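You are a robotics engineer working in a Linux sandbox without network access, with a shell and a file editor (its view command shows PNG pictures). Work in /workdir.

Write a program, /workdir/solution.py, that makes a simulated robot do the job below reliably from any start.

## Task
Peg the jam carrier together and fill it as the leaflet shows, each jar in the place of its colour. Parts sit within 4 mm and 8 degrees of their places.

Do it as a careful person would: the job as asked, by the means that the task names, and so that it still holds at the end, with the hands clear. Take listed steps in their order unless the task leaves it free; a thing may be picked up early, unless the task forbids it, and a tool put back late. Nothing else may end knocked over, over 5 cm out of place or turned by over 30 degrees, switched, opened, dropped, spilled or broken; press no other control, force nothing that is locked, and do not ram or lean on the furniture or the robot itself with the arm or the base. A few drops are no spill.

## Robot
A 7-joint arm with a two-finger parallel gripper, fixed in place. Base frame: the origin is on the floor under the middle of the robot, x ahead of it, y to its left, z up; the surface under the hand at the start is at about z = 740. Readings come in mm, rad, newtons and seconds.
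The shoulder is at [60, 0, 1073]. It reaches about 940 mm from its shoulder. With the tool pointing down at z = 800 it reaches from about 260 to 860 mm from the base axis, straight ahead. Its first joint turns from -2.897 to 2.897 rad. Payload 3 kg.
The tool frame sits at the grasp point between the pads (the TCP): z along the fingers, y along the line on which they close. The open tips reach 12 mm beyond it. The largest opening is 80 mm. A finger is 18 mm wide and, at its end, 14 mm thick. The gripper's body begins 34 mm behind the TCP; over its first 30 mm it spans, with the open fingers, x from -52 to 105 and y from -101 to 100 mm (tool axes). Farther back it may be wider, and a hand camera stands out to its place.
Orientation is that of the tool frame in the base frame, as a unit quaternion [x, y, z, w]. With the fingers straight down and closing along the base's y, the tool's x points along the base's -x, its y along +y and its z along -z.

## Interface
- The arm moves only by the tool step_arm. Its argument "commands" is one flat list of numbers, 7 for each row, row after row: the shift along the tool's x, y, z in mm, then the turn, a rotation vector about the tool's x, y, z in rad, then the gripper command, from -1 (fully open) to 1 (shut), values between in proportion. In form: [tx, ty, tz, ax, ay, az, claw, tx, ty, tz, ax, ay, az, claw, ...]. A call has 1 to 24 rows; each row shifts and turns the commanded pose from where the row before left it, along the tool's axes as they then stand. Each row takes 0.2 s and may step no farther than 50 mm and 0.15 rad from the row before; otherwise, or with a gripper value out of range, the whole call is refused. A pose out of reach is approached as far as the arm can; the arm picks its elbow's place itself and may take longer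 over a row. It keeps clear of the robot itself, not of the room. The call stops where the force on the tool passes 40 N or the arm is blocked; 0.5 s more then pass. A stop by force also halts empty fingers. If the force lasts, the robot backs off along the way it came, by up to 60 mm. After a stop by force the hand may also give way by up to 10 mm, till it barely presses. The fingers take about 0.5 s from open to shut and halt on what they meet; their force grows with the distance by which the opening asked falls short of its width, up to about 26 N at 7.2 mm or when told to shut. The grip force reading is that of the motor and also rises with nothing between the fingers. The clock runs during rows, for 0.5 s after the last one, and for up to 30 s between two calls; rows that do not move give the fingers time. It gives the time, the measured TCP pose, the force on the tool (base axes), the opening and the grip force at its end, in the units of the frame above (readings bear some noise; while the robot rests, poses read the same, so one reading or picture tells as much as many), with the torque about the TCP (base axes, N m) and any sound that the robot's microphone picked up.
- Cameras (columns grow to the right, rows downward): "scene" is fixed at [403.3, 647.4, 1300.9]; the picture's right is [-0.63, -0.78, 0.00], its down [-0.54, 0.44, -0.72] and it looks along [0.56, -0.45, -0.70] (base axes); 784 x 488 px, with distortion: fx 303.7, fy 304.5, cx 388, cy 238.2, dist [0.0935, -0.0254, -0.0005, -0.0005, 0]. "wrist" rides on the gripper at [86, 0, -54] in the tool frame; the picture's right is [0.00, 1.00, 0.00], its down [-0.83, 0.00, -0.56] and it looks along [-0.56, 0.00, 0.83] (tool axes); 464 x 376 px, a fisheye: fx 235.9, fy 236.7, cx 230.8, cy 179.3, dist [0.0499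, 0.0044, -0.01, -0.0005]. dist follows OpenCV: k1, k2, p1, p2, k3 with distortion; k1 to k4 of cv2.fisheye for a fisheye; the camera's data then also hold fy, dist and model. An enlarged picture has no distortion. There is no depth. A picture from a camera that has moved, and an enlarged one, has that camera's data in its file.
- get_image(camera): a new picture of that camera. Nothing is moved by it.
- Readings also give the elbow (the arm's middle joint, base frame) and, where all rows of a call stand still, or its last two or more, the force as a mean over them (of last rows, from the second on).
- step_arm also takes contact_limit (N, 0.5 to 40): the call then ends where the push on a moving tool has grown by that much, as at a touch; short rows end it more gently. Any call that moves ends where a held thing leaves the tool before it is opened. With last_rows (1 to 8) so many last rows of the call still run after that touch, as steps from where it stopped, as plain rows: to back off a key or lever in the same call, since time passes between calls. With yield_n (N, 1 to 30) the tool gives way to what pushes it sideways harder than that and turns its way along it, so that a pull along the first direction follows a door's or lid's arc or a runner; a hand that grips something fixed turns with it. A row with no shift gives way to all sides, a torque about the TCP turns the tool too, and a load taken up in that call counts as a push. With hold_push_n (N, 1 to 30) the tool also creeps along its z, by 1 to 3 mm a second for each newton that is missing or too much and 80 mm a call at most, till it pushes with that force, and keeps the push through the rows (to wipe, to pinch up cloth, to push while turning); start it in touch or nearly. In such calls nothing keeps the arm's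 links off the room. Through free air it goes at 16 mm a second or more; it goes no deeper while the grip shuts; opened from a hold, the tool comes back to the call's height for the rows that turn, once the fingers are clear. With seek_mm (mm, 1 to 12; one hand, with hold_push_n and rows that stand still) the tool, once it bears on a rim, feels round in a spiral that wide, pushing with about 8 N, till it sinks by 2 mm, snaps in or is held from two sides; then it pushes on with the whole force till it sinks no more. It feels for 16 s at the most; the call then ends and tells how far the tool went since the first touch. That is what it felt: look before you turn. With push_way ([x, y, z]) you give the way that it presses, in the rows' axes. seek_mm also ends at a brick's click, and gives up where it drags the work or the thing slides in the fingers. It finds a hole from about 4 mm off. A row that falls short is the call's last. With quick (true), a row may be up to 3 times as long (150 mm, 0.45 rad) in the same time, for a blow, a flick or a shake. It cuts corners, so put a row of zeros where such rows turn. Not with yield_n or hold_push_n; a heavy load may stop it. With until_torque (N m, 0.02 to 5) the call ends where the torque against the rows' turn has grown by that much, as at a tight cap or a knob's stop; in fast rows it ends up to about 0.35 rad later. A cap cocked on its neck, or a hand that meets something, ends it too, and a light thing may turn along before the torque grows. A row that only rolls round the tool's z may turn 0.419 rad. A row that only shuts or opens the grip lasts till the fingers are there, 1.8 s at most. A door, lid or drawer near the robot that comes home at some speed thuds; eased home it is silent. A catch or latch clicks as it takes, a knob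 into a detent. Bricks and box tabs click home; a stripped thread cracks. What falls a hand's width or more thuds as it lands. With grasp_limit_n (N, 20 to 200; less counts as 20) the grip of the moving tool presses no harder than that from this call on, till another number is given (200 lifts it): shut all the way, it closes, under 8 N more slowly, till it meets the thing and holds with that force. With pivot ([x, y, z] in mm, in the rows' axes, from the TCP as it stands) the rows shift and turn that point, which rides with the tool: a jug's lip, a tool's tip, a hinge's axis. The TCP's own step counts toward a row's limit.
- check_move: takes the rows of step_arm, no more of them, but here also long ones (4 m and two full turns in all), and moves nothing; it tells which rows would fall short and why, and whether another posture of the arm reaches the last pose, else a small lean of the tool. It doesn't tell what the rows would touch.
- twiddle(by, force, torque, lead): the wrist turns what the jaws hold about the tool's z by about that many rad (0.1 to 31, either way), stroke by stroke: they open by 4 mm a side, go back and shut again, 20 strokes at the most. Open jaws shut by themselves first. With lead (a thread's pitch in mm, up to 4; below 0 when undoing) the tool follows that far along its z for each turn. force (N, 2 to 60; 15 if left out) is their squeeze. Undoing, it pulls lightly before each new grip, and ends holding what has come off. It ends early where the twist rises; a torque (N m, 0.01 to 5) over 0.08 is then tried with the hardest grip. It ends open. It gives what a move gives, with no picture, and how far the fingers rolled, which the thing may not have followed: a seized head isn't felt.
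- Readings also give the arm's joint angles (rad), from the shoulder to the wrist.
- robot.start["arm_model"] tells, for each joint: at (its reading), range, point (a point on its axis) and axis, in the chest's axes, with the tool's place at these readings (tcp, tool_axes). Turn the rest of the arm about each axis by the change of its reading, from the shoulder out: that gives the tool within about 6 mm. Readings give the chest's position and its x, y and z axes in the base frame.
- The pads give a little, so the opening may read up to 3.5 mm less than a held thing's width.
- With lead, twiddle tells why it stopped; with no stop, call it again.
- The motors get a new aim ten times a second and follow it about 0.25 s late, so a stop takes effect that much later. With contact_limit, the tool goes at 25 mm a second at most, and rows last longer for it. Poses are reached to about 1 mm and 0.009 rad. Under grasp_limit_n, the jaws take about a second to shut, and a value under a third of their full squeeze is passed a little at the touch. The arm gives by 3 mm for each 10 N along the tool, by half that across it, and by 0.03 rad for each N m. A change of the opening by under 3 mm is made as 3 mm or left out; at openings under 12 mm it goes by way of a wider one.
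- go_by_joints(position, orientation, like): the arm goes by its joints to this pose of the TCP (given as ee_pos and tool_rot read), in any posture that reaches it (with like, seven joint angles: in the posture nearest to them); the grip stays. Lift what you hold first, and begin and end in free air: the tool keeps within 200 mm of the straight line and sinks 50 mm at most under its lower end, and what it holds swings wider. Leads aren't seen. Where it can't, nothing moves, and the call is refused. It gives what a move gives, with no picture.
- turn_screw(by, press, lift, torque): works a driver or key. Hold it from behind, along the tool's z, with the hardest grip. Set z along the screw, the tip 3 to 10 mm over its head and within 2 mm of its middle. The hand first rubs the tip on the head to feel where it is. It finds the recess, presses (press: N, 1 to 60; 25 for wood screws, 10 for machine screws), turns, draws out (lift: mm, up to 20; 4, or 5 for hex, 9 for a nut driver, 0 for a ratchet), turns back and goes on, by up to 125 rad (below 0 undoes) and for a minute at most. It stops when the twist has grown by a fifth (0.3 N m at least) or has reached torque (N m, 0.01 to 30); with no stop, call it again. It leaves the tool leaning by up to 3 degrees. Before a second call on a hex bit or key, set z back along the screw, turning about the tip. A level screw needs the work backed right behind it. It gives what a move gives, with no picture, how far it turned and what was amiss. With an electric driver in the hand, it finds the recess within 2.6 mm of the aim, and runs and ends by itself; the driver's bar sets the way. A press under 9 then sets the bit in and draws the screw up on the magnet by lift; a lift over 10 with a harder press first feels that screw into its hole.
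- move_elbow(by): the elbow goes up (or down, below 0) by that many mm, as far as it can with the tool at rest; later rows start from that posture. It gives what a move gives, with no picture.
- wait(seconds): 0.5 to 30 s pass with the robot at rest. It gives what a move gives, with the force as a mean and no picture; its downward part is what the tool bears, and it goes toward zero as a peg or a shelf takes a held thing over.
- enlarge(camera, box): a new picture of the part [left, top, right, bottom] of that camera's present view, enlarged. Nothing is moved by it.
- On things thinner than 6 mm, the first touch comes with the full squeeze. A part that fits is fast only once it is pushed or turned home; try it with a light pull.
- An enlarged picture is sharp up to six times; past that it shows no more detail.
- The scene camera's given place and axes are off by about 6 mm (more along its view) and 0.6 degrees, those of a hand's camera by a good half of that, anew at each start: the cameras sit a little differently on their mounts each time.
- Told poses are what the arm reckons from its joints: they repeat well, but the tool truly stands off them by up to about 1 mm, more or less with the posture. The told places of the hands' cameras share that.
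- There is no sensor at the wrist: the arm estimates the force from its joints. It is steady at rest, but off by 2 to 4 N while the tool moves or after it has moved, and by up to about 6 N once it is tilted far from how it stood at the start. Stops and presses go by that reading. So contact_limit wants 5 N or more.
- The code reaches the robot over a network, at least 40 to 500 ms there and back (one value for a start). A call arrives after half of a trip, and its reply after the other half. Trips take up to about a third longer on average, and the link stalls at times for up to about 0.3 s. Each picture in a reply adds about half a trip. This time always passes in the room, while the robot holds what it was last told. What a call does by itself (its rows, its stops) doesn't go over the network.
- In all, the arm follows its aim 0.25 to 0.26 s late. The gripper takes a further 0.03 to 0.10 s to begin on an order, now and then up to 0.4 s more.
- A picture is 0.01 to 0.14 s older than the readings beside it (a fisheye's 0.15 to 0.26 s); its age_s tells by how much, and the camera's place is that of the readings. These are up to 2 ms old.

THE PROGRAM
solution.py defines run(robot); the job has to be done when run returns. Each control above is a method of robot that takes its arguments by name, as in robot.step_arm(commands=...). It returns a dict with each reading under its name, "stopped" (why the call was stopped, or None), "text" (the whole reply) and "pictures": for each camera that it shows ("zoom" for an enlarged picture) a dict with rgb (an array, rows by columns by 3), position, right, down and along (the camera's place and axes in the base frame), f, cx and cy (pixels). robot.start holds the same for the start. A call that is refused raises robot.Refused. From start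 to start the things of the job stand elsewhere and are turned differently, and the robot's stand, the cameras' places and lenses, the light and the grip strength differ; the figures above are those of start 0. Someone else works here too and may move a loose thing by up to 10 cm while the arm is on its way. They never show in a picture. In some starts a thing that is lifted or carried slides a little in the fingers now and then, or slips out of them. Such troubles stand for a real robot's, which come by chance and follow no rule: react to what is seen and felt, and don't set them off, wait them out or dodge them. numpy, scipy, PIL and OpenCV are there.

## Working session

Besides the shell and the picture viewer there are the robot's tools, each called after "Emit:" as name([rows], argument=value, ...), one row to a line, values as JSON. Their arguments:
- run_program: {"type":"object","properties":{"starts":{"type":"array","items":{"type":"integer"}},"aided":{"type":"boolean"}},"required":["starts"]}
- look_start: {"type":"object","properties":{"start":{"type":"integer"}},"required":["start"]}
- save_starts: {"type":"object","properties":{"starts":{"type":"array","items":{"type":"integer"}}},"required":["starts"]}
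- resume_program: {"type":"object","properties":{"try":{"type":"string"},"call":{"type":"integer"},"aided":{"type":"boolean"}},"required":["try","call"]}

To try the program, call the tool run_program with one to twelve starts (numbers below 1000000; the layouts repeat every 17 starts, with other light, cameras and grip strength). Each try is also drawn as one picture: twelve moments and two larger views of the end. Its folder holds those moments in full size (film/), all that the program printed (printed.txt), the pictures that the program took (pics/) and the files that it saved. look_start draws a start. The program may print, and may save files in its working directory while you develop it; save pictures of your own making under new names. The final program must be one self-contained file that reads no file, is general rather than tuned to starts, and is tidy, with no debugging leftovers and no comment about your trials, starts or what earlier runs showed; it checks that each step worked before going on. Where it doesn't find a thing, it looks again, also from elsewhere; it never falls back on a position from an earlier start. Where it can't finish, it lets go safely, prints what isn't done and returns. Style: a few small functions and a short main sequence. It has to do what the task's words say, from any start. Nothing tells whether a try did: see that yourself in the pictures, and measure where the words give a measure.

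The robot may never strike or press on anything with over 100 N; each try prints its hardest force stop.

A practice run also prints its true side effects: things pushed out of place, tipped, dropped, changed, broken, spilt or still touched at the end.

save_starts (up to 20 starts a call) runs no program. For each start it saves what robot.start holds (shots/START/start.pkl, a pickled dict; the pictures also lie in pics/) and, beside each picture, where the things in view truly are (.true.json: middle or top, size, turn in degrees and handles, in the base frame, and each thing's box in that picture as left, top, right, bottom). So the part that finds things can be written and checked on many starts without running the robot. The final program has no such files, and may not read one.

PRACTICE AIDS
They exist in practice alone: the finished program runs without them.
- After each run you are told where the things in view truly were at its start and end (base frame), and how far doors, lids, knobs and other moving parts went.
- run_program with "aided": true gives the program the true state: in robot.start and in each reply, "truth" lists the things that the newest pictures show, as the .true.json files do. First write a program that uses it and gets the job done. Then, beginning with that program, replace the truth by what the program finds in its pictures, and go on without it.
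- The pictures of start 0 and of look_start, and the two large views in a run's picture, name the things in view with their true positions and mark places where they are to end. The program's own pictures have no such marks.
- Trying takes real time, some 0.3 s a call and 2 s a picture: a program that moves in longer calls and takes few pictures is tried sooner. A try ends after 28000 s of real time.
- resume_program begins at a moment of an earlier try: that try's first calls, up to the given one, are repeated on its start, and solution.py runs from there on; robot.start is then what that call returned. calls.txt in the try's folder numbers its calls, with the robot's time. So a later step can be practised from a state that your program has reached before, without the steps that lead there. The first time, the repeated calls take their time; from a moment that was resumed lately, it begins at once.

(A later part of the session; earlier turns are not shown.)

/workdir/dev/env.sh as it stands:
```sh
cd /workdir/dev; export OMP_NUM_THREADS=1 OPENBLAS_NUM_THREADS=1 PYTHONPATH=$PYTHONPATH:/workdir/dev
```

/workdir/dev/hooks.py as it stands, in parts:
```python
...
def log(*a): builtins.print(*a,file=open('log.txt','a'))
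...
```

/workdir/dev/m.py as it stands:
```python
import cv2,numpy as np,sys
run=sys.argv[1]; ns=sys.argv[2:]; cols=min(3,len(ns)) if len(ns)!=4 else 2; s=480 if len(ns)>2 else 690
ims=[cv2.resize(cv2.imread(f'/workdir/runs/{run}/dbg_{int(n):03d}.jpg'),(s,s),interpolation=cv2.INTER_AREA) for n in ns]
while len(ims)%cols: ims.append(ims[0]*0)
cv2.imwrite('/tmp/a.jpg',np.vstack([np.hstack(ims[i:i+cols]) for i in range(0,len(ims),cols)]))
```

```bash
cd /workdir; cat dev/drop.py; for s in 3 7; do echo "=== $s"; grep -E "^(!!|DROP|PUSH|REVIEW|== STEP|  found| PUT|PICK)" runs/026_start$s/log.txt | awk '/^== STEP/{printf "\n%s %s: ",$3,$4;next}{printf "%s | ",$0}' | cut -c1-900; echo; done
```

```text
# ---- DEV ONLY: deliberate drops, to test the recovery
ODDS={'peg':.5,'jar':.4,'end board':.7,'short divider':.7,'long divider':.8,'handle':.8,'trough':.4}
def _let_fall(cell,poses,pace):
    arm=cell.arm; real=arm.robot; claw=1-(cell.pinch.width+6)/40
    class R:
        def step_arm(s,commands,**k):
            c=list(commands); n=len(c)//7
            for i in range(max(0,n-3),n): c[7*i+6]=claw
            return real.step_arm(commands=c,**k)
    arm.robot=R()
    try: arm.follow(poses,pace=pace)
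    finally: arm.robot=real
    arm.jaws(0); raise Trouble('DEV DROP')
_PICK=pick
def pick(cell,thing,plan):
    r=LAST.setdefault('rng',np.random.default_rng(int(abs(cell.carrier.pose[0,3])*1000)))
    if getattr(thing,'fell',0) or r.random()>ODDS[thing.kind.name]: return _PICK(cell,thing,plan)
    thing.fell=1; arm=cell.arm
    if r.random()<.6:
        h=r.uniform(25,75); log('DROP',thing.kind.name,'lift %d'%h,'call',NC[0])
        thing.pose=plan.start; grasp(cell,thing,plan.grip); _let_fall(cell,[shift(z=h)@arm.aim],6)
    _PICK(cell,thing,plan); LAST['fall']=(cell,r.uniform(70,160))
_SW=Arm.swing
def _swing(self,goal,joints):
    if not LAST.get('fall'): return _SW(self,goal,joints)
    cell,far=LAST.pop('fall'); T=self.kinematics.forward(np.linspace(self.joints,joints,40))[0]
    k=min(20,int(np.argmax(np.r_[norm(T[:,:3,3]-T[0,:3,3],axis=1)>far,True])))
    log('DROP',cell.held.kind.name,'swing %d'%far,'height %d'%above_table(cell.held.shape,(self.tool@inv(cell.grip))[None])[0],'call',NC[0])
    _let_fall(cell,[T[k]],35)
Arm.swing=_swing
_P2=persist
def persist(cell,step,*a):
    try: return _P2(cell,step,*a)
    except Trouble as t:
        print('GAVE UP:',t); let_go(cell); cell.held=None; cell.trail=[]
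        if cell.latest in cell.things and cell.latest is not cell.carrier: cell.latest.kind=Kind('junk',cell.latest.shape)
        KINDS['junk']=cell.latest.kind
ATTEMPTS=5
=== 3

0 make_room: PICK jar red grip 0 cost 0.5 at [457.1 480.2] call 30 |  PUT at [-177.9 548.7] | PICK trough  grip 3 cost 0.0 at [307.3 588.6] call 53 |  PUT at [347.1 548.7] | DROP trough swing 105 height 80 call 62 | !! DEV DROP; trying again |   found [305.6 573.3 740.0 -0.0 -0.0 -81.5] | PICK trough  grip 3 cost 0.0 at [305.6 573.1] call 90 |  PUT at [347.1 548.7] | 
1 end: DROP end board lift 36 call 113 | !! DEV DROP; trying again |   found [-16.6 482.4 745.0 0.0 0.0 0.6] | PICK end board  grip 0 cost 0.0 at [-16.4 482.8] call 147 | 
2 end: PICK end board  grip 0 cost 0.0 at [-58.9 482.3] call 182 | !! the end board has slipped out of the fingers; trying again |   found [292.2 575.7 740.0 0.0 0.0 152.7] | PICK end board  grip 0 cost 0.0 at [292.3 575.5] call 322 | !! I cannot see how the end board sits in the fingers; trying again |  PUT at [-147.7 479.9] | REVIEW | !! I cannot find the trough; trying again | !! I cannot find the trough; trying again | !! GAVE UP: I cannot find the trough | 
3 peg: !! I cannot find the trough; trying again | !! I cannot find the trough; trying again | REVIEW | !! I cannot find the trough; trying again | !! I cannot find the trough; trying again | !! GAVE UP: I cannot find the trough | 
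4 peg: !! I cannot find the trough; trying again | !! I cannot find the trough; trying again | REVIEW | !! I cannot find the trough; trying again | !! I cannot find the trough; trying again | !! GAVE UP: I cannot find the trough | 
5 peg: !! I cannot find the trough; trying again | !! I cannot find the trough; trying again | REVIEW | !! I cannot find the trough; trying again | !! I cannot find the trough; trying again | !! GAVE UP: I cannot find the trough | 
6 peg: !! I cannot find the trough; trying again | !! I cannot find the trough; trying again | REVIEW | !! I cannot find the trough; trying again | !! I cannot find the trough; trying again | !! GAVE UP: I cannot find the trough | 
7 short: !! I cannot find the trough; trying again | !! I cannot find the trough; trying again | REVIEW | !! I cannot find the trough; trying again | !! I cannot find the trough; trying again | !! GAVE UP: I cannot find the trough | 
8 short: !! I cannot find the trough; trying again | !! I cannot find the trough; trying again | REVIEW | !! I cannot find the trough; trying again | !! I cannot find the trough; trying again | !! GAVE UP: I cannot find the trough | 
9 long: !! I cannot find the trough; trying again | !! I cannot find the trough; trying again | REVIEW | !! I cannot find the trough; trying again | !! I cannot find the trough; trying again | !! GAVE UP: I cannot find the trough | 
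10 jar: !! I cannot find the trough; trying again | !! I cannot find the trough; trying again | REVIEW | !! I cannot find the trough; trying again | !! I cannot find the trough; trying again | !! GAVE UP: I cannot find the trough | 
11 jar: !! I cannot find the trough; trying again | !! I cannot find the trough; trying again | REVIEW | !! I cannot find the trough; trying again | !! I cannot find the trough; trying again | !! GAVE UP: I cannot find the trough | 
12 jar: !! I cannot find the trough; trying again | !! I cannot find the trough; trying again | REVIEW | !! I cannot find the trough; trying again | !! I cannot find the trough; trying again | !! GAVE UP: I cannot find the trough | 
13 jar: !! I cannot find the trough; trying again | !! I cannot find the trough; trying again | REVIEW | !! I cannot find the trough; trying again | !! I cannot find the trough; trying again | !! GAVE UP: I cannot find the trough | 
14 jar: !! I cannot find the trough; trying again | !! I cannot find the trough; trying again | REVIEW | !! I cannot find the trough; trying again | !! I cannot find the trough; trying again | !! GAVE UP: I cannot find the trough | 
15 jar: !! I cannot find the trough; trying again | !! I cannot find the trough; trying again | REVIEW | !! I cannot find the trough; trying again | !! I cannot find the trough; trying again | !! GAVE UP: I cannot find the trough | 
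16 handle: !! I cannot find the trough; trying again | !! I cannot find the trough; trying again | REVIEW | !! I cannot find the trough; trying again | !! I cannot find the trough; trying again | !! GAVE UP: I cannot find the trough | 
17 peg: !! I cannot find the trough; trying again | !! I cannot find the trough; trying again | REVIEW | !! I cannot find the trough; trying again | !! I cannot find the trough; trying again | !! GAVE UP: I cannot find the trough | 
18 peg: !! I cannot find the trough; trying again | !! I cannot find the trough; trying again | REVIEW | !! I cannot find the trough; trying again | !! I cannot find the trough; trying again | !! GAVE UP: I cannot find the trough | !! I cannot see the finished carrier. Not done: end board, peg, peg, peg, peg, short divider, short divider, long divider, red jar, red jar, purple jar, purple jar, orange jar, orange jar, handle, peg, peg. | !! END real 20799 calls 5433 | 

=== 7

0 make_room: PICK handle  grip 0 cost 0.1 at [536.0 448.4] call 30 |  PUT at [688.1 342.0] | DROP handle swing 84 height 100 call 40 | !! DEV DROP; trying again |   found [536.8 447.3 740.0 0.0 -0.0 135.1] | PICK handle  grip 0 cost 0.1 at [536.7 447.5] call 68 |  PUT at [58.1 727.0] | 
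1 end: DROP end board lift 28 call 92 | !! DEV DROP; trying again |   found [158.0 592.3 745.0 0.0 0.0 -46.8] | PICK end board  grip 0 cost 0.0 at [158.3 592.4] call 126 | 
2 end: DROP end board lift 31 call 161 | !! DEV DROP; trying again |   found [124.0 617.2 750.3 2.0 4.8 133.0] | PICK end board  grip 0 cost 0.0 at [128.6 621.6] call 195 | 
3 peg: DROP jar lift 25 call 230 | !! DEV DROP; trying again |  PUT at [793.3 -43.0] | !! the arm stopped: stopped in row 2: the held thing left the tool; the commanded pose is now the measured one; trying again |   found [440.0 191.9 740.0 0.0 -0.0 -125.2] | REVIEW | PICK jar purple grip 0 cost 0.0 at [440.1 191.5] call 282 |  PUT at [757.8 202.1] | DROP peg lift 30 call 304 | !! DEV DROP; trying again |   found [550.8 498.6 740.0 -0.0 -0.0 31.6] | PICK peg  grip 2 cost 2.5 at [551.5 498.6] call 338 | 
4 peg: PICK jar purple grip 0 cost 0.0 at [616.8 240.1] call 382 |  PUT at [793.3 -43.2] | PICK peg  grip 3 cost 1.8 at [533.8 573.2] call 404 | 
5 peg: PICK peg  grip 2 cost 2.4 at [441.6 606.2] call 446 | DROP peg swing 101 height 180 call 455 | !! DEV DROP; trying again |   found [421.7 612.5 747.2 13.4 -120.6 -120.6] | PICK peg  grip 30 cost 1.6 at [416.2 637.6] call 580 |  PUT at [502.4 159.3] | PICK jar orange grip 0 cost 0.0 at [591.9 49.7] call 607 |  PUT at [614.9 484.3] | PICK peg  grip 23 cost 5.2 at [510.8 133.4] call 631 |  PUT at [334.9 274.3] | PICK peg  grip 2 cost 2.5 at [333.9 274.1] call 658 | 
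6 peg: PICK peg  grip 2 cost 2.2 at [244.5 750.7] call 697 | DROP peg swing 112 height 179 call 706 | !! DEV DROP; trying again |   found [270.6 685.7 766.0 -0.0 0.0 10.6] | PICK peg  grip 2 cost 2.2 at [270.7 685.6] call 734 | 
7 short: DROP short divider lift 47 call 770 | !! DEV DROP; trying again |   found [215.8 531.6 745.0 0.0 -0.0 133.2] | PICK short divider  grip 0 cost 1.5 at [215.6 531.6] call 804 | 
8 short: DROP short divider lift 64 call 848 | !! DEV DROP; trying again |   found [190.1 558.9 745.5 -4.7 1.9 133.7] | PICK short divider  grip 0 cost 1.6 at [189.3 559.7] call 882 | 
9 long: DROP long divider lift 47 call 917 | !! DEV DROP; trying again |   found [245.1 501.1 745.8 -0.1 -0.2 -46.5] | PICK long divider  grip 0 cost 1.9 at [244.7 501.5] call 953 | !! the long divider has slid in the fingers; trying again |  PUT at [605.4 90.0] | REVIEW | PICK long divider  grip 0 cost 1.4 at [604.8 90.2] call 1000 | !! the long divider did not go in; trying again |  PUT at [605.5 89.6] | PICK long divider  grip 0 cost 1.4 at [623.3 76.6] call 1096 | 
10 jar: PICK jar red grip 1 cost 1.9 at [765.7 325.5] call 1133 | !! the fingers missed the jar; trying again | PICK jar red grip 1 cost 1.9 at [765.7 324.9] call 1144 | !! the fingers missed the jar; trying again | REVIEW |   found [762.8 401.8 740.0 0.0 0.0 94.9] | PICK jar red grip 1 cost 1.9 at [765.9 325.4] call 1191 | DROP jar swing 81 height 199 call 1200 | !! DEV DROP; trying again |   found [727.8 334.0 767.1 100.8 41.9 -100.8] | PICK jar purple grip 0 cost 0.0 at [757.5 202.2] call 1231 |  PUT at [574.8 114.2] | PICK jar red grip 8 cost 8.4 at [703.7 310.6] call 1252 |  PUT at [334.4 326.6] | PICK jar red grip 4 cost 3.1 at [325.7 357.8] call 1276 | 
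11 jar: PICK jar red grip 4 cost 3.1 at [673.7 -44.4] call 1311 | 
12 jar: PICK jar purple grip 1 cost 1.9 at [575.3 114.3] call 1350 | 
13 jar: PICK jar purple grip 5 cost 4.2 at [793.2 -44.2] call 1379 | !! the carrier is not where it was; trying again |  PUT at [365.2 428.8] |   found [608.7 392.8 740.0 -0.0 -0.0 -134.5] |   found [608.8 392.8 740.0 -0.0 -0.0 -134.5] |   found [609.1 392.9 740.0 -0.0 -0.0 -134.5] | !! I cannot make out the trough; trying again | REVIEW |   found [608.8 392.9 740.0 -0.0 -0.0 -134.4] |   found [355.0 408.1 740.0 0.0 -0.0 18.8] |   found [608.8 392.9 740.0 -0.0 -0.0 -134.4] |   found [608.9 392.9 740.0 0.0 -0.0 -134.4] |   found [608.9 393.0 740.0 0.0 -0.0 -134.5] | !! I cannot make out the trough; trying again |   found [609.0 392.8 740.0 0.0 -0.0 -134.4] |   found [608.9 392.9 740.0 0.0 -0.0 -134.4] |   found [608.8 392.7 740.0 0.0 -0.0 -134.4] | !! I cannot make out the trough; trying again |   found [608.7 392.9 740.0 0.0 -0.0 -134.4] |   found [609.0 392.9 740.0 0.0 -0.0 -134.4] |   
14 jar:   found [608.8 392.7 740.0 0.0 -0.0 -134.5] | !! I cannot find the trough; trying again | !! I cannot find the trough; trying again | REVIEW |   found [608.8 392.8 740.0 0.0 -0.0 -134.5] |   found [608.7 392.9 740.0 0.0 -0.0 -134.5] |   found [608.8 392.8 740.0 0.0 -0.0 -134.4] |   found [608.8 392.8 740.0 0.0 -0.0 -134.4] |   found [608.8 392.9 740.0 0.0 -0.0 -134.4] |   found [608.8 392.8 740.0 0.0 -0.0 -134.5] | !! I cannot make out the trough; trying again |   found [608.8 392.8 740.0 0.0 -0.0 -134.5] |   found [608.6 392.8 740.0 0.0 -0.0 -134.4] |   found [609.0 392.9 740.0 0.0 -0.0 -134.4] | !! I cannot make out the trough; trying again |   found [609.0 392.9 740.0 0.0 -0.0 -134.4] |   found [608.8 392.9 740.0 0.0 -0.0 -134.5] |   found [608.9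 392.8 740.0 0.0 -0.0 -134.4] | !! GAVE UP: I cannot make out the trough | 
15 jar:   found [608.8 392.7 740.0 0.0 -0.0 -134.4] | !! I cannot find the trough; trying again |   found [608.9 393.0 740.0 0.0 -0.0 -134.4] |   found [608.8 392.8 740.0 0.0 -0.0 -134.5] |   found [608.7 392.9 740.0 0.0 -0.0 -134.4] | !! I cannot make out the trough; trying again | REVIEW |   found [608.9 392.9 740.0 0.0 -0.0 -134.4] |   found [608.9 392.8 740.0 0.0 -0.0 -134.5] |   found [608.9 392.7 740.0 0.0 -0.0 -134.4] |   found [608.7 392.8 740.0 0.0 -0.0 -134.4] | !! I cannot find the trough; trying again | !! I cannot find the trough; trying again | !! GAVE UP: I cannot find the trough | 
16 handle:   found [608.8 392.7 740.0 0.0 -0.0 -134.4] |   found [608.9 392.9 740.0 0.0 -0.0 -134.4] |   found [608.8 392.8 740.0 0.0 -0.0 -134.5] | !! I cannot make out the trough; trying again |   found [608.7 392.8 740.0 0.0 -0.0 -134.4] |   found [609.0 392.8 740.0 0.0 -0.0 -134.4] |   found [608.8 392.8 740.0 0.0 -0.0 -134.4] | !! I cannot make out the trough; trying again | REVIEW |   found [608.9 392.9 740.0 0.0 -0.0 -134.5] |   found [608.9 392.7 740.0 0.0 -0.0 -134.4] |   found [608.7 392.8 740.0 0.0 -0.0 -134.4] | !! I cannot make out the trough; trying again |   found [608.7 392.6 740.0 0.0 -0.0 -134.5] | !! I cannot find the trough; trying again |   found [609.0 392.8 740.0 0.0 -0.0 -134.5] |   found [608.9 392.8 740.0 0.0 -0.0 -134.5] |   found [608.7 392.8 740.0 0.0 -0.0 -134.5] | !! GAVE UP: I cannot make out the trough | 
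17 peg: !! I cannot find the trough; trying again |   found [608.9 392.9 740.0 0.0 -0.0 -134.5] |   found [608.8 392.8 740.0 0.0 -0.0 -134.5] |   found [608.7 392.8 740.0 0.0 -0.0 -134.4] | !! I cannot make out the trough; trying again | REVIEW |   found [608.8 392.9 740.0 0.0 -0.0 -134.5] |   found [608.7 392.8 740.0 0.0 -0.0 -134.4] |   found [608.8 392.8 740.0 0.0 -0.0 -134.5] |   found [608.9 392.8 740.0 0.0 -0.0 -134.4] |   found [608.9 392.7 740.0 0.0 -0.0 -134.4] |   found [609.0 392.9 740.0 0.0 -0.0 -134.4] | !! I cannot make out the trough; trying again |   found [608.8 392.9 740.0 0.0 -0.0 -134.4] |   found [608.9 392.8 740.0 0.0 -0.0 -134.4] |   found [608.7 392.8 740.0 0.0 -0.0 -134.5] | !! I cannot make out the trough; trying again |   found [608.9 392.8 740.0 0.0 -0.0 -134.4] |   found [608.9 392.8 740.0 0.0 -0.0 -134.4] |   found [608.7 392.9 740.0 0.0 -0.0 -134.4] | !! GA
18 peg:   found [608.9 392.9 740.0 0.0 -0.0 -134.4] |   found [608.7 392.8 740.0 0.0 -0.0 -134.4] |   found [608.8 392.8 740.0 0.0 -0.0 -134.4] | !! I cannot make out the trough; trying again |   found [608.9 393.0 740.0 0.0 -0.0 -134.4] |   found [608.8 392.7 740.0 0.0 -0.0 -134.5] |   found [608.7 392.8 740.0 0.0 -0.0 -134.5] | !! I cannot make out the trough; trying again | REVIEW |   found [608.9 392.9 740.0 0.0 -0.0 -134.4] |   found [608.8 392.8 740.0 0.0 -0.0 -134.4] |   found [609.0 392.9 740.0 0.0 -0.0 -134.4] |   found [608.8 392.9 740.0 0.0 -0.0 -134.5] |   found [608.8 392.7 740.0 0.0 -0.0 -134.5] |   found [608.8 392.9 740.0 0.0 -0.0 -134.4] | !! I cannot make out the trough; trying again |   found [608.9 392.8 740.0 0.0 -0.0 -134.5] |   found [608.8 392.8 740.0 0.0 -0.0 -134.4] |   found [608.9 392.9 740.0 0.0 -0.0 -134.4] | !! I cannot make out the trough; trying again |  
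```

```bash
cd /workdir; awk '/^== STEP 12 /{p=1} p{print; n++} n>48{exit}' runs/026_start7/log.txt | cut -c1-220; ls runs/026_start7 | grep -v -E "dbg_|v[0-9]+.pkl"; grep -n -E "^(137[5-9]|138[0-9]|139[0-5])[ .:]" runs/026_start7/calls.txt | cut -c1-200
```

```text
== STEP 12 jar call 1346 real 3914 clock 2341
  look jar purple [0.3 -0.5 0.0 -0.0 0.0 -0.1] 0.80 #245
PICK jar purple grip 1 cost 1.9 at [575.3 114.3] call 1350
  hover 0.90 [-0.3 0.1 -0.2] #246 
  width 53.6
   hand [0.2 -0.0 -0.0 0.0 -0.0 0.0] 0.87 car [0.2 -1.0 -0.1] 0.75 at [-0.2 -1.3 99.5 0.1 -0.0 0.0] F [-1.6 -0.9 -3.0] #247
       TRUE car [-0.6 -0.5 -0.3] t0 end[-108.9 -0.9 81.0] y0 t0 sho[35.4 1.2 42.0] y0 t0 end[108.2 0.1 81.0] y0 t0 sho[-34.6 0.9 42.0] y0 t0 lon[0.7 0.7 42.0] y0 t0 peg[-123.3 -44.6 29.0] y0 t0 peg[-123.5 45.2 29.0] y0 t
   hand [0.4 -0.3 -0.1 0.0 -0.0 0.0] 0.87 car [-0.1 0.2 -0.1] 0.74 at [0.3 0.4 39.9 0.1 -0.0 0.1] F [-2.3 -0.5 -3.3] #248
       TRUE car [-0.5 -0.6 -0.2] t0 end[-108.9 -1.0 81.0] y0 t0 sho[35.4 1.3 42.0] y0 t0 end[108.2 0.3 81.0] y0 t0 sho[-34.6 0.8 42.0] y0 t0 lon[0.7 0.7 42.0] y0 t0 peg[-123.2 -44.8 29.0] y0 t0 peg[-123.6 45.0 29.0] y0 t
   hand [0.7 -0.5 0.1 0.1 -0.0 0.0] 0.85 car [-0.0 -0.2 0.0] 0.74 at [0.0 -0.4 0.5 0.1 -0.0 0.1] F [-1.5 -0.7 -3.6] #249
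       TRUE car [-0.5 -0.4 -0.2] t0 end[-108.9 -1.0 81.0] y0 t0 sho[35.4 1.3 42.0] y0 t0 end[108.2 0.3 81.0] y0 t0 sho[-34.6 0.8 42.0] y0 t0 lon[0.7 0.7 42.0] y0 t0 peg[-123.2 -44.8 29.0] y0 t0 peg[-123.6 45.0 29.0] y0 t
    car [0.2 0.6 -0.0] 0.78 at  F [-2.4 -1.8 -0.8] #250
       TRUE car [-0.7 -1.0 -0.2] t0 end[-108.9 -1.0 81.0] y0 t0 sho[35.4 1.3 42.0] y0 t0 end[108.2 0.3 81.0] y0 t0 sho[-34.6 0.8 42.0] y0 t0 lon[0.7 0.7 42.0] y0 t0 peg[-123.2 -44.8 29.0] y0 t0 peg[-123.6 45.0 29.0] y0 t
  seated [0.1 -0.1 0.1] 0.80 #251
== STEP 13 jar call 1375 real 3992 clock 2393
  look jar purple [0.4 0.2 0.0 -0.0 -0.0 -0.1] 0.92 #252
PICK jar purple grip 5 cost 4.2 at [793.2 -44.2] call 1379
  hover 0.82 [-0.1 0.5 6.3] #253 
  width 54.0
   hand [0.0 0.0 0.0 -0.0 -0.0 0.0] 0.79 car [0.4 -0.2 -0.2] 0.70 at [14.9 -0.2 94.3 -0.1 -13.1 -0.0] F [0.8 -0.3 -2.6] #254
       TRUE car [-1.1 -0.8 -0.1] t0 end[-108.9 -1.3 81.0] y0 t0 sho[35.4 1.4 42.0] y0 t0 end[108.2 0.6 81.0] y0 t0 sho[-34.6 0.8 42.0] y0 t0 lon[0.7 0.7 42.0] y0 t0 peg[-123.1 -45.1 29.0] y0 t0 peg[-123.7 44.7 29.0] y0 t
   hand [0.0 0.0 0.0 0.0 0.0 -0.0] 0.84 car [0.6 0.2 0.4] 0.59 at [0.5 -0.3 39.5 0.0 0.1 -0.4] F [0.1 0.7 -3.7] #255
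       TRUE car [-1.6 -1.0 -0.4] t0 end[-108.9 -0.6 81.0] y0 t0 sho[35.4 1.1 42.0] y0 t0 end[113.8 -0.1 81.0] y0 t4 sho[-34.6 1.0 42.0] y0 t0 lon[1.4 1.4 42.0] y0 t0 peg[-122.7 -45.0 29.0] y0 t0 peg[-122.7 44.8 29.0] y0 
  stop: stopped in row 6: the force on the tool changed by as much as was asked; the commanded pos [2.6 1.4 -2.7] call 1398
   hand [-0.1 0.1 -0.0 -0.0 -0.0 0.0] 0.69 car [0.4 -0.3 -0.1] 0.56 at [1.5 -1.7 24.0 -0.2 -0.3 0.3] F [2.5 1.1 -2.6] #256
       TRUE car [-1.3 -0.0 -0.4] t0 end[-109.6 -1.4 81.0] y0 t0 sho[34.7 0.5 42.0] y0 t0 end[114.5 -0.7 81.0] y0 t4 sho[-34.7 -0.5 42.0] y0 t0 lon[0.7 0.7 42.0] y0 t1 peg[-123.3 -45.9 29.0] y0 t0 peg[-123.5 43.9 29.0] y0
  carrier 0.52 #257
!! the carrier is not where it was; trying again
  BACK 2
   hand [-0.0 0.3 0.2 -0.0 0.0 0.0] 0.73 car [0.6 0.6 0.0] 0.58 at [-0.1 -1.0 40.0 -0.1 0.3 -0.1] F [0.9 0.8 -2.6] #258
       TRUE car [-1.2 -1.3 0.6] t0 end[-109.6 -0.0 81.0] y0 t0 sho[35.4 1.2 42.0] y0 t0 end[112.4 0.0 81.0] y0 t2 sho[-34.7 -0.5 42.0] y0 t0 lon[1.4 -0.0 42.0] y1 t1 peg[-122.6 -45.2 29.0] y0 t0 peg[-122.8 44.6 29.0] y0 
   hand [0.0 0.2 0.2 -0.0 0.0 0.0] 0.90 car [-0.4 -0.5 -0.7] 0.56 at [-1.9 -0.7 99.8 -0.2 -0.3 0.9] F [1.8 -0.3 -3.9] #259
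       TRUE car [-0.8 -0.8 1.3] t0 end[-109.6 -1.3 81.0] y1 t0 sho[35.3 1.6 42.0] y0 t0 end[112.4 1.3 81.0] y1 t2 sho[-34.6 -0.9 42.0] y1 t0 lon[1.4 0.0 42.0] y2 t1 peg[-122.1 -46.6 29.0] y1 t0 peg[-123.3 43.2 29.0] y1 t
   hand [0.1 0.3 0.3 -0.0 0.0 0.0] 0.93 car [-0.1 0.1 -0.1] 0.56 at [0.0 0.5 100.1 0.2 -0.0 -0.1] F [1.6 -0.9 -3.8] #260
       TRUE car [-0.7 -0.9 1.4] t0 end[-109.6 -1.4 81.0] y1 t0 sho[35.3 1.6 42.0] y0 t0 end[112.4 1.4 81.0] y1 t2 sho[-34.6 -0.9 42.0] y1 t0 lon[1.4 0.0 42.0] y2 t1 peg[-122.0 -46.8 29.0] y1 t0 peg[-123.3 43.0 29.0] y1 t
 PUT at [365.2 428.8]
   hand [0.2 0.3 0.3 -0.0 0.0 0.0] 0.76 #261
REFIND trough
  likely [609.0 392.7 81.0]u1.0 [609.1 392.8 81.0]u1.0 [557.0 448.0 81.0]u1.0 #262
  examine 0.56 [608.7 392.8 740.0 -0.0 -0.0 -134.5] #263 3 call 1440
  found [608.7 392.8 740.0 -0.0 -0.0 -134.5]
  look trough  [-0.5 -0.1 0.0 0.0 0.0 0.0] 0.51 #264
REFIND trough
  likely [609.0 392.7 81.0]u1.0 [609.0 392.7 81.0]u1.0 [556.6 447.7 81.0]u1.0 #265
  examine 0.56 [608.8 392.8 740.0 -0.0 -0.0 -134.5] #266 3 call 1461
  found [608.8 392.8 740.0 -0.0 -0.0 -134.5]
  look trough  [-0.4 -0.1 0.0 0.0 -0.0 0.0] 0.51 #267
REFIND trough
  likely [609.0 392.7 81.0]u1.0 [608.9 392.6 81.0]u1.0 [556.6 447.9 81.0]u1.0 #268
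calls.txt
film
film.png
log.txt
pics
printed.txt
solution.py
state0.pkl
state1.pkl
state10.pkl
state11.pkl
state12.pkl
state13.pkl
state14.pkl
state15.pkl
state16.pkl
state17.pkl
state18.pkl
state2.pkl
state3.pkl
state4.pkl
state5.pkl
state6.pkl
state7.pkl
state8.pkl
state9.pkl
1375:1375 2393.1 s enlarge
1376:1376 2395.9 s step_arm
1377:1377 2398.5 s go_by_joints
1378:1378 2399.6 s wait
1379:1379 2399.8 s enlarge
1380:1380 2405.8 s step_arm
1381:1381 2408.1 s go_by_joints
1382:1382 2409.2 s wait
1383:1383 2409.3 s enlarge
1384:1384 2412.4 s step_arm
1385:1385 2413.9 s step_arm
1386:1386 2415.4 s step_arm
1387:1387 2416.6 s step_arm
1388:1388 2418.6 s step_arm
1389:1389 2420.7 s go_by_joints
1390:1390 2422.8 s go_by_joints
1391:1391 2427.2 s step_arm
1392:1392 2428.4 s wait
1393:1393 2428.5 s enlarge
1394:1394 2431.1 s step_arm
1395:1395 2434.1 s step_arm
```

```bash
cd /workdir; cat > dev/dg.sh <<'EOF'
#!/bin/sh
# digest: dg.sh RUN START [width]
grep -E "^(!!|DROP|PUSH|REVIEW|== STEP|  found| PUT|PICK)" /workdir/runs/$1_start$2/log.txt | sed -e 's/; trying again//' -e 's/ cost [0-9.]*//' -e 's/\.[0-9]\([] ]\)/\1/g' -e 's/the arm stopped: stopped in row [0-9]*: //' -e 's/; the commanded pose is now the measured one//' | uniq | awk '/^== STEP/{printf "\n%s %s: ",$3,$4;next}{printf "%s | ",$0}' | cut -c1-${3:-700} | grep -E "${4:-.}"
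EOF
chmod +x dev/dg.sh; for s in 12 13; do echo "=== $s"; dev/dg.sh 026 $s 600 | head -16; done
```

```text
=== 12
0 make_room: 
1 end: PICK end board  grip 0 at [41 640] call 45 | 
2 end: DROP end board lift 49 call 81 | !! DEV DROP |   found [12 670 745 0 -0 -47] | PICK end board  grip 0 at [12 671] call 115 | 
3 peg: DROP peg lift 67 call 146 | !! DEV DROP |   found [472 540 749 95 48 -94] | PICK peg  grip 30 at [456 519] call 180 |  PUT at [578 29] | PICK jar purple grip 0 at [500 175] call 206 |  PUT at [657 -77] | PICK jar red grip 0 at [443 106] call 230 |  PUT at [692 342] | PICK peg  grip 11 at [548 27] call 252 | 
4 peg: PICK peg  grip 3 at [362 612] call 293 | 
5 peg: PICK peg  grip 4 at [8 737] call 331 | !! the arm stopped: the held thing left the tool | !! I cannot find the peg | REVIEW | !! I cannot find the peg | !! GAVE UP: I cannot find the peg | 
6 peg: PICK peg  grip 2 at [45 795] call 883 | 
7 short: PICK short divider  grip 0 at [98 578] call 927 | DROP short divider swing 154 height 185 call 936 | !! DEV DROP |   found [97 535 745 0 0 -47] | PUSH short divider [91 529] call 964 | !! I find no way to shift the short divider | REVIEW | PUSH short divider [89 527] call 973 | !! I find no way to shift the short divider | PUSH short divider [89 527] call 976 | !! I find no way to shift the short divider | PUSH short divider [89 526] call 979 | !! GAVE UP: I find no way to shift the short divider | 
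8 short: PICK short divider  grip 0 at [63 613] call 983 | !! the fingers missed the short divider | PICK short divider  grip 0 at [64 613] call 994 | !! the fingers missed the short divider | REVIEW |   found [73 605 746 -22 10 131] | PUSH short divider [69 610] call 1037 | !! I find no way to shift the short divider | PUSH short divider [69 610] call 1040 | !! I find no way to shift the short divider | PUSH short divider [69 610] call 1043 | !! GAVE UP: I find no way to shift the short divider | 
9 long: PICK long divider  grip 0 at [119 554] call 1047 | 
10 jar: DROP jar lift 50 call 1088 | !! DEV DROP |   found [592 377 740 -0 -0 55] | PICK jar red grip 1 at [592 376] call 1122 | 
11 jar: DROP jar lift 62 call 1151 | !! DEV DROP |   found [691 341 740 -0 0 167] | PICK jar red grip 4 at [691 341] call 1185 | !! the carrier is not where it was |  PUT at [483 95] | !! the jar did not come down |  PUT at [553 25] | !! the jar did not come down |  PUT at [623 410] | !! GAVE UP: I cannot find the trough | 
12 jar: !! I cannot find the trough | REVIEW | !! I cannot find the trough | !! GAVE UP: I cannot find the trough | 
13 jar: !! I cannot find the trough | REVIEW | !! I cannot find the trough | !! GAVE UP: I cannot find the trough | 
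14 jar: !! I cannot find the trough | REVIEW | !! I cannot find the trough | !! GAVE UP: I cannot find the trough | 
15 jar: !! I cannot find the trough | REVIEW | !! I cannot find the trough | !! GAVE UP: I cannot find the trough | 
=== 13
0 make_room: PICK trough  grip 3 at [676 -53] call 30 |  PUT at [656 -73] | 
1 end: DROP end board lift 31 call 54 | !! DEV DROP |   found [560 262 745 0 -0 -86] | PICK end board  grip 0 at [561 262] call 88 | 
2 end: DROP end board lift 49 call 120 | !! DEV DROP |   found [557 305 745 0 0 94] | PICK end board  grip 0 at [557 305] call 154 | 
3 peg: PICK peg  grip 13 at [704 103] call 198 |  PUT at [515 447] | PICK peg  grip 2 at [515 446] call 220 | 
4 peg: DROP peg lift 46 call 257 | !! DEV DROP |   found [816 107 740 0 0 78] | PICK peg  grip 12 at [816 107] call 291 |  PUT at [515 448] | PICK jar purple grip 0 at [646 -284] call 317 |  PUT at [515 -461] | PICK peg  grip 3 at [514 448] call 342 | 
5 peg: PICK peg  grip 2 at [769 295] call 379 | 
6 peg: PICK peg  grip 2 at [686 360] call 415 | DROP peg swing 113 height 180 call 424 | !! DEV DROP |   found [708 346 747 62 79 79] | PICK peg  grip 21 at [733 353] call 452 |  PUT at [542 483] | PICK peg  grip 23 at [513 482] call 475 |  PUT at [481 412] | PICK peg  grip 2 at [480 412] call 500 | !! the arm stopped: the held thing left the tool | !! I cannot find the peg | !! GAVE UP: I cannot find the peg | 
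7 short: PICK short divider  grip 0 at [566 179] call 912 | 
8 short: PICK short divider  grip 0 at [564 218] call 944 | DROP short divider swing 118 height 185 call 953 | !! DEV DROP |   found [583 232 759 -81 59 83] | PICK short divider  grip 5 at [577 249] call 981 |  PUT at [481 430] | !! I cannot find the short divider | REVIEW | !! I cannot find the short divider |   found [560 249 748 58 62 -70] | PUSH short divider [562 232] call 1299 | !! I find no way to shift the short divider | PUSH short divider [562 232] call 1302 | !! GAVE UP: I find no way to shift the short divider | 
9 long: DROP long divider lift 25 call 1306 | !! DEV DROP |   found [569 138 745 0 -0 94] | PICK long divider  grip 0 at [569 138] call 1340 | 
10 jar: DROP jar lift 52 call 1378 | !! DEV DROP |   found [518 -324 740 -0 0 64] | PICK jar red grip 1 at [519 -324] call 1412 | 
11 jar: PICK jar red grip 4 at [696 -571] call 1442 | 
12 jar: DROP jar lift 54 call 1524 | !! DEV DROP |   found [805 -377 740 -0 -0 -143] | PICK jar purple grip 1 at [805 -377] call 1558 | 
13 jar: PICK jar purple grip 5 at [514 -461] call 1589 | !! the carrier is not where it was |  PUT at [511 -357] | !! the force on the tool passed its limit at 40 N (the readings are from after the stop) |  PUT at [476 377] | !! the jar did not come down |  PUT at [511 447] | !! the jar has slid in the fingers |  PUT at [546 -392] | !! GAVE UP: I cannot find the trough | 
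14 jar: !! I cannot find the trough | REVIEW |   found [658 563 747 97 -45 97] | !! I cannot find the trough | !! GAVE UP: I cannot find the trough | 
15 jar: !! I cannot find the trough | REVIEW |   found [580 255 756 0 0 -13] |   found [579 255 756 0 -0 68] | !! I cannot find the trough | !! GAVE UP: I cannot find the trough | 
```

```bash
cd /workdir; . dev/env.sh; cat dev/m.py; cd dev; python3 m.py 026_start7 254 255 257
```

```text
cat: dev/m.py: No such file or directory
bash: cd: dev: No such file or directory
```

```bash
cd /workdir/dev; cat env.sh m.py; python3 m.py 026_start7 254 255 257
```

```text
cd /workdir/dev; export OMP_NUM_THREADS=1 OPENBLAS_NUM_THREADS=1 PYTHONPATH=$PYTHONPATH:/workdir/dev
import cv2,numpy as np,sys
run=sys.argv[1]; ns=sys.argv[2:]; cols=min(3,len(ns)) if len(ns)!=4 else 2; s=480 if len(ns)>2 else 690
ims=[cv2.resize(cv2.imread(f'/workdir/runs/{run}/dbg_{int(n):03d}.jpg'),(s,s),interpolation=cv2.INTER_AREA) for n in ns]
while len(ims)%cols: ims.append(ims[0]*0)
cv2.imwrite('/tmp/a.jpg',np.vstack([np.hstack(ims[i:i+cols]) for i in range(0,len(ims),cols)]))
```

```bash
cd /workdir; for s in 12 13; do awk '/^PICK jar.* grip [45]/{p=1} p{print; n++} n>17{exit}' runs/026_start$s/log.txt | cut -c1-170; echo; done
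```

```text
PICK jar red grip 4 cost 3.5 at [691.6 341.7] call 1185
  hover 0.94 [0.3 -0.2 -0.1] #173 
  width 54.3
   hand [-0.2 0.2 -0.3 -0.0 0.0 0.0] 0.77 car [-0.4 0.4 0.2] 0.78 at [-0.1 0.5 100.9 0.2 0.0 -0.2] F [-1.2 2.3 -2.6] #174
       TRUE car [-0.1 -0.1 0.4] t0 end[-107.6 0.6 81.0] y0 t0 end[108.3 0.1 81.0] y0 t0 lon[-0.7 -0.7 42.0] y0 t0 peg[122.6 -45.1 29.0] y0 t0 peg[-121.6 -44.8 29.0] y0 t0
   hand [-0.4 0.3 -0.5 -0.0 0.1 0.0] 0.88 car [-0.0 1.5 0.7] 0.70 at [-0.0 0.1 40.9 -0.3 0.2 -0.6] F [-0.6 3.4 -2.1] #175
       TRUE car [-0.1 -1.6 -0.3] t0 end[-107.5 2.0 81.0] y0 t0 end[108.3 -1.3 81.0] y-1 t0 lon[-0.7 -0.7 42.0] y-1 t0 peg[122.0 -46.7 29.0] y-1 t0 peg[-122.2 -43.2 29.0] 
  carrier 0.54 #176
!! the carrier is not where it was; trying again
  BACK 2
   hand [-0.5 0.2 -0.7 -0.0 0.1 0.0] 0.90 car [-0.2 -0.5 -0.2] 0.72 at [-0.2 -0.7 39.3 0.1 -0.0 0.2] F [-1.2 3.0 -3.5] #177
       TRUE car [0.0 -1.1 -0.1] t0 end[-107.6 1.6 81.0] y0 t0 end[108.3 -0.9 81.0] y-1 t0 lon[-0.7 -0.7 42.0] y-1 t0 peg[122.1 -46.3 29.0] y-1 t0 peg[-122.1 -43.6 29.0] y
   hand [-0.4 0.4 -0.6 -0.0 0.1 0.0] 0.75 car [-0.2 -1.0 -0.6] 0.78 at [0.9 0.0 99.8 0.1 -0.0 0.7] F [-1.2 2.1 -3.7] #178
       TRUE car [0.2 -0.1 0.4] t0 end[-107.6 0.6 81.0] y0 t0 end[108.3 0.1 81.0] y0 t0 lon[-0.7 -0.7 42.0] y0 t0 peg[122.6 -45.1 29.0] y0 t0 peg[-121.6 -44.8 29.0] y0 t0 
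 PUT at [483.2 95.4]
   hand [-0.4 0.4 -0.6 -0.0 0.1 0.0] 0.25 #179
  stop: stopped in row 2: the force on the tool changed by as much as was asked; the commanded pos [-2.0 1.5 2.6] call 1218
!! the jar did not come down; trying again

PICK jar red grip 4 cost 3.2 at [696.1 -571.9] call 1442
  hover 0.90 [-0.4 -0.7 0.2] #203 
  width 53.6
   hand [-0.5 -0.3 -0.1 -0.0 -4.4 0.0] 0.77 car [1.0 0.6 0.1] 0.77 at [4.5 1.3 101.1 0.1 -4.2 -0.1] F [-1.2 1.0 -1.5] #204
       TRUE car [-2.0 -0.8 -0.3] t0 end[-108.1 1.0 81.0] y0 t0 end[108.6 0.3 81.0] y0 t0 sho[-34.5 0.2 42.0] y0 t0 lon[0.9 0.4 42.0] y0 t0 peg[123.3 -44.5 29.0] y0 t0 peg
   hand [-0.5 -0.3 -0.1 -0.0 -4.4 0.0] 0.33 car [-0.2 -0.3 -0.2] 0.79 at [0.3 -0.5 39.9 0.1 -0.1 0.2] F [-0.8 0.5 -0.4] #205
       TRUE car [-1.8 -0.5 -0.1] t0 end[-108.1 0.8 81.0] y0 t0 end[108.6 0.6 81.0] y0 t0 sho[-34.5 0.1 42.0] y0 t0 lon[0.9 0.4 42.0] y0 t0 peg[123.4 -44.2 29.0] y0 t0 peg
  stop: stopped in row 8: the force on the tool changed by as much as was asked; the commanded pos [-1.6 0.1 1.8] call 1461
   hand [-0.5 -0.3 -0.1 -0.0 -4.4 0.0] 0.41 car [-0.5 0.4 0.1] 0.84 at [-0.1 -0.2 14.4 -0.2 0.3 -0.0] F [-1.3 0.4 1.6] #206
       TRUE car [-1.3 -0.8 -0.2] t0 end[-108.1 1.0 81.0] y0 t0 end[108.6 0.3 81.0] y0 t0 sho[-33.6 0.6 42.0] y0 t0 lon[0.9 0.4 42.0] y0 t0 peg[123.3 -44.4 29.0] y0 t0 peg
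  stop: stopped in row 8: the force on the tool changed by as much as was asked; the commanded pos [-0.1 -0.2 0.8] call 1465
   hand [-0.5 -0.3 -0.1 -0.0 -4.4 0.0] 0.30 car [0.3 -0.8 -0.0] 0.86 at [5.0 -0.2 14.1 0.1 -0.3 -0.4] F [0.4 -0.5 1.7] #207
       TRUE car [-1.6 0.0 -0.2] t0 end[-108.1 0.9 81.0] y0 t0 end[108.6 0.4 81.0] y0 t0 sho[-34.5 0.2 42.0] y0 t0 lon[0.9 0.4 42.0] y0 t0 peg[123.3 -44.3 29.0] y0 t0 peg[
  stop: stopped in row 7: the force on the tool changed by as much as was asked; the commanded pos [0.4 -0.9 0.0] call 1469
   hand [-0.5 -0.3 -0.1 -0.0 -4.4 0.0] 0.45 car [0.2 -1.9 0.9] 0.85 at [-0.7 -0.8 14.7 0.1 0.4 -0.8] F [0.0 -0.9 -0.4] #208
       TRUE car [-1.0 0.0 -0.1] t0 end[-108.3 0.3 81.0] y0 t0 end[108.3 -0.3 81.0] y0 t0 sho[-35.1 -0.6 42.0] y0 t0 lon[0.9 0.4 42.0] y0 t0 peg[122.3 -45.3 29.0] y0 t0 pe
  stop: stopped in row 8: the force on the tool changed by as much as was asked; the commanded pos [0.0 0.6 1.7] call 1473
   hand [-0.5 -0.3 -0.1 -0.0 -4.4 0.0] 0.45 car [-0.6 -1.2 0.4] 0.83 at [1.4 2.5 14.4 0.1 0.2 -0.3] F [0.3 0.3 0.8] #209
```

View /tmp/a.jpg

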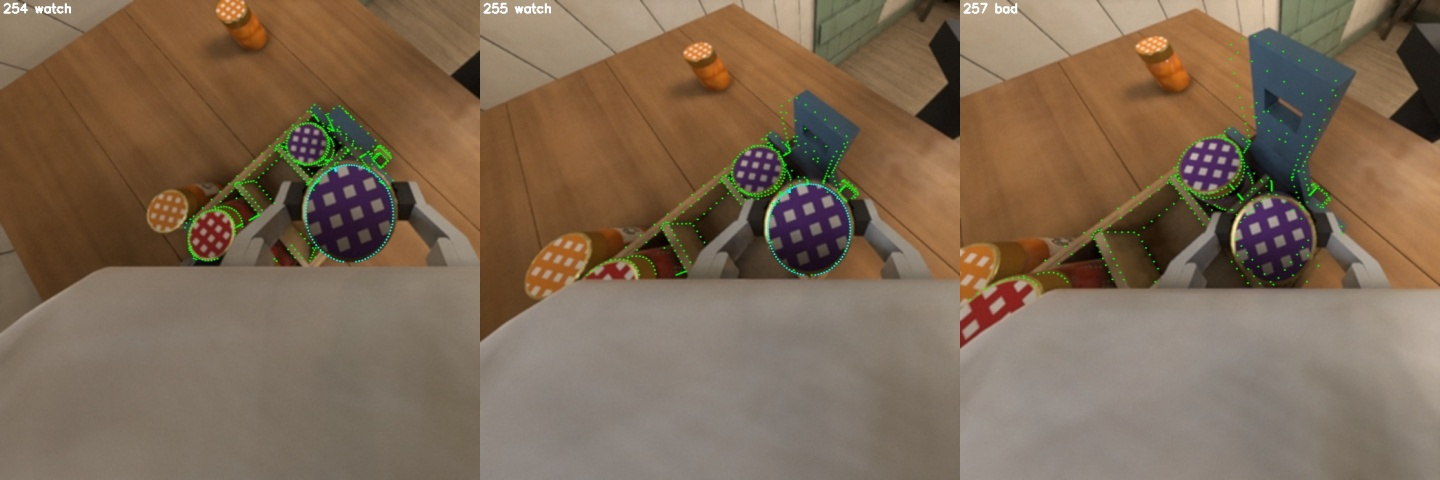

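```bash
cd /workdir/dev; python3 m.py 026_start12 175 176 179; cp /tmp/a.jpg /tmp/b.jpg; python3 m.py 026_start13 204 205 206; python3 -c "
import cv2,numpy as np
cv2.imwrite('/tmp/a.jpg',np.vstack([cv2.imread('/tmp/b.jpg'),cv2.imread('/tmp/a.jpg')]))"; cd ..; awk '/^PICK jar.* grip [4]/{p=1} p{n++; if(n>17)print} n>32{exit}' runs/026_start12/log.txt | cut -c1-150; echo;  awk '/^PICK jar.* grip [5]/{p=1} p{n++; print} n>45{exit}' runs/026_start13/log.txt | grep -v TRUE | cut -c1-150
```

```text
!! the jar did not come down; trying again
  BACK 0
 PUT at [553.2 25.4]
   hand [-0.4 0.4 -0.6 -0.0 0.1 0.0] 0.22 #180
  stop: stopped in row 2: the force on the tool changed by as much as was asked; the commanded pos [-0.6 2.9 4.8] call 1223
!! the jar did not come down; trying again
  BACK 0
 PUT at [623.2 410.4]
   hand [-0.0 0.0 0.0 -0.0 0.0 0.0] 0.92 #181
REFIND trough
  likely [342.6 376.9 81.0]u1.0 #182
  examine 0.02 [344.1 375.4 740.0 -0.0 0.0 -41.6] #183 3 call 1254
  likely [509.6 52.8 81.0]u1.0 [342.9 375.7 81.0]u1.0 #184
  examine 0.15 [509.4 52.2 740.0 0.0 -0.0 127.9] #185 3 call 1280
  likely [497.2 54.5 81.0]u1.0 [342.8 374.8 81.0]u1.0 #186
  examine 0.14 [497.5 54.9 740.0 0.0 0.0 -51.4] #187 3 call 1305

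PICK jar purple grip 5 cost 4.4 at [514.8 -461.4] call 1589
  hover 0.57 [0.3 0.5 2.6] #237 
  width 54.0
   hand [0.0 -0.0 0.0 0.0 0.0 0.0] 0.94 car [-0.2 0.3 -0.0] 0.77 at [14.1 0.8 93.4 0.2 -12.1 -0.0] F [-2.8 1.9 0.9] #238
   hand [0.0 -0.0 -0.0 0.0 -0.0 -0.0] 0.83 car [0.2 0.2 0.1] 0.64 at [1.0 -0.2 40.1 -0.3 -0.1 -0.0] F [-3.6 1.5 1.0] #239
  stop: stopped in row 6: the force on the tool changed by as much as was asked; the commanded pos [-3.6 3.1 1.4] call 1607
   hand [0.0 -0.0 0.1 -0.0 0.0 0.0] 0.70 car [-0.4 -0.3 0.1] 0.58 at [0.0 -1.1 24.1 -0.2 -0.1 -0.2] F [-3.4 2.7 0.7] #240
  carrier 0.54 #241
!! the carrier is not where it was; trying again
  BACK 2
   hand [0.1 0.1 0.1 0.0 0.0 -0.0] 0.70 car [0.2 0.1 -0.4] 0.63 at [-0.0 -0.6 40.2 -0.2 -0.0 0.3] F [-3.8 1.4 1.6] #242
   hand [0.1 0.1 0.1 0.0 0.0 -0.0] 0.74 car [1.0 0.0 0.2] 0.61 at [0.4 -0.9 100.0 -0.2 -0.0 0.1] F [-4.5 1.3 0.3] #243
 PUT at [511.6 -357.7]
  stop: stopped in row 4: the force on the tool passed its limit at 40 N (the readings are from af [0.5 0.3 -2.2] call 1624
!! the arm stopped: stopped in row 4: the force on the tool passed its limit at 40 N (the readings are from after the stop); the commanded pose is now
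  BACK 0
 PUT at [476.6 377.3]
   hand [0.0 0.0 0.0 -0.0 0.0 -0.0] 0.62 #244
  stop: stopped in row 2: the force on the tool changed by as much as was asked; the commanded pos [0.5 1.6 -0.5] call 1630
!! the jar did not come down; trying again
  BACK 0
 PUT at [511.6 447.3]
!! the jar has slid in the fingers; trying again
  BACK 0
 PUT at [546.6 -392.7]
   hand [-0.1 0.0 -0.2 -0.0 0.0 0.0] 0.79 #245
REFIND trough
  likely [651.5 -79.7 81.0]u1.0 #246
  examine 0.02 [651.8 -79.4 740.0 0.0 -0.0 70.5] #247 3 call 1663
  likely [652.0 -78.2 81.0]u1.0 #248
  likely [651.7 -78.8 81.0]u1.0 #249
!! GAVE UP: I cannot find the trough
== STEP 14 jar call 1694 real 4364 clock 3032
REFIND trough
  likely [651.7 -77.8 81.0]u1.0 #250
  examine 0.02 [652.8 -77.6 740.0 0.0 -0.0 70.5] #251 3 call 1712
  likely [652.5 -77.1 81.0]u1.0 #252
  likely [651.8 -78.5 81.0]u1.0 #253
!! I cannot find the trough; trying again
REFIND trough
  likely [651.7 -77.6 81.0]u1.0 #254
```

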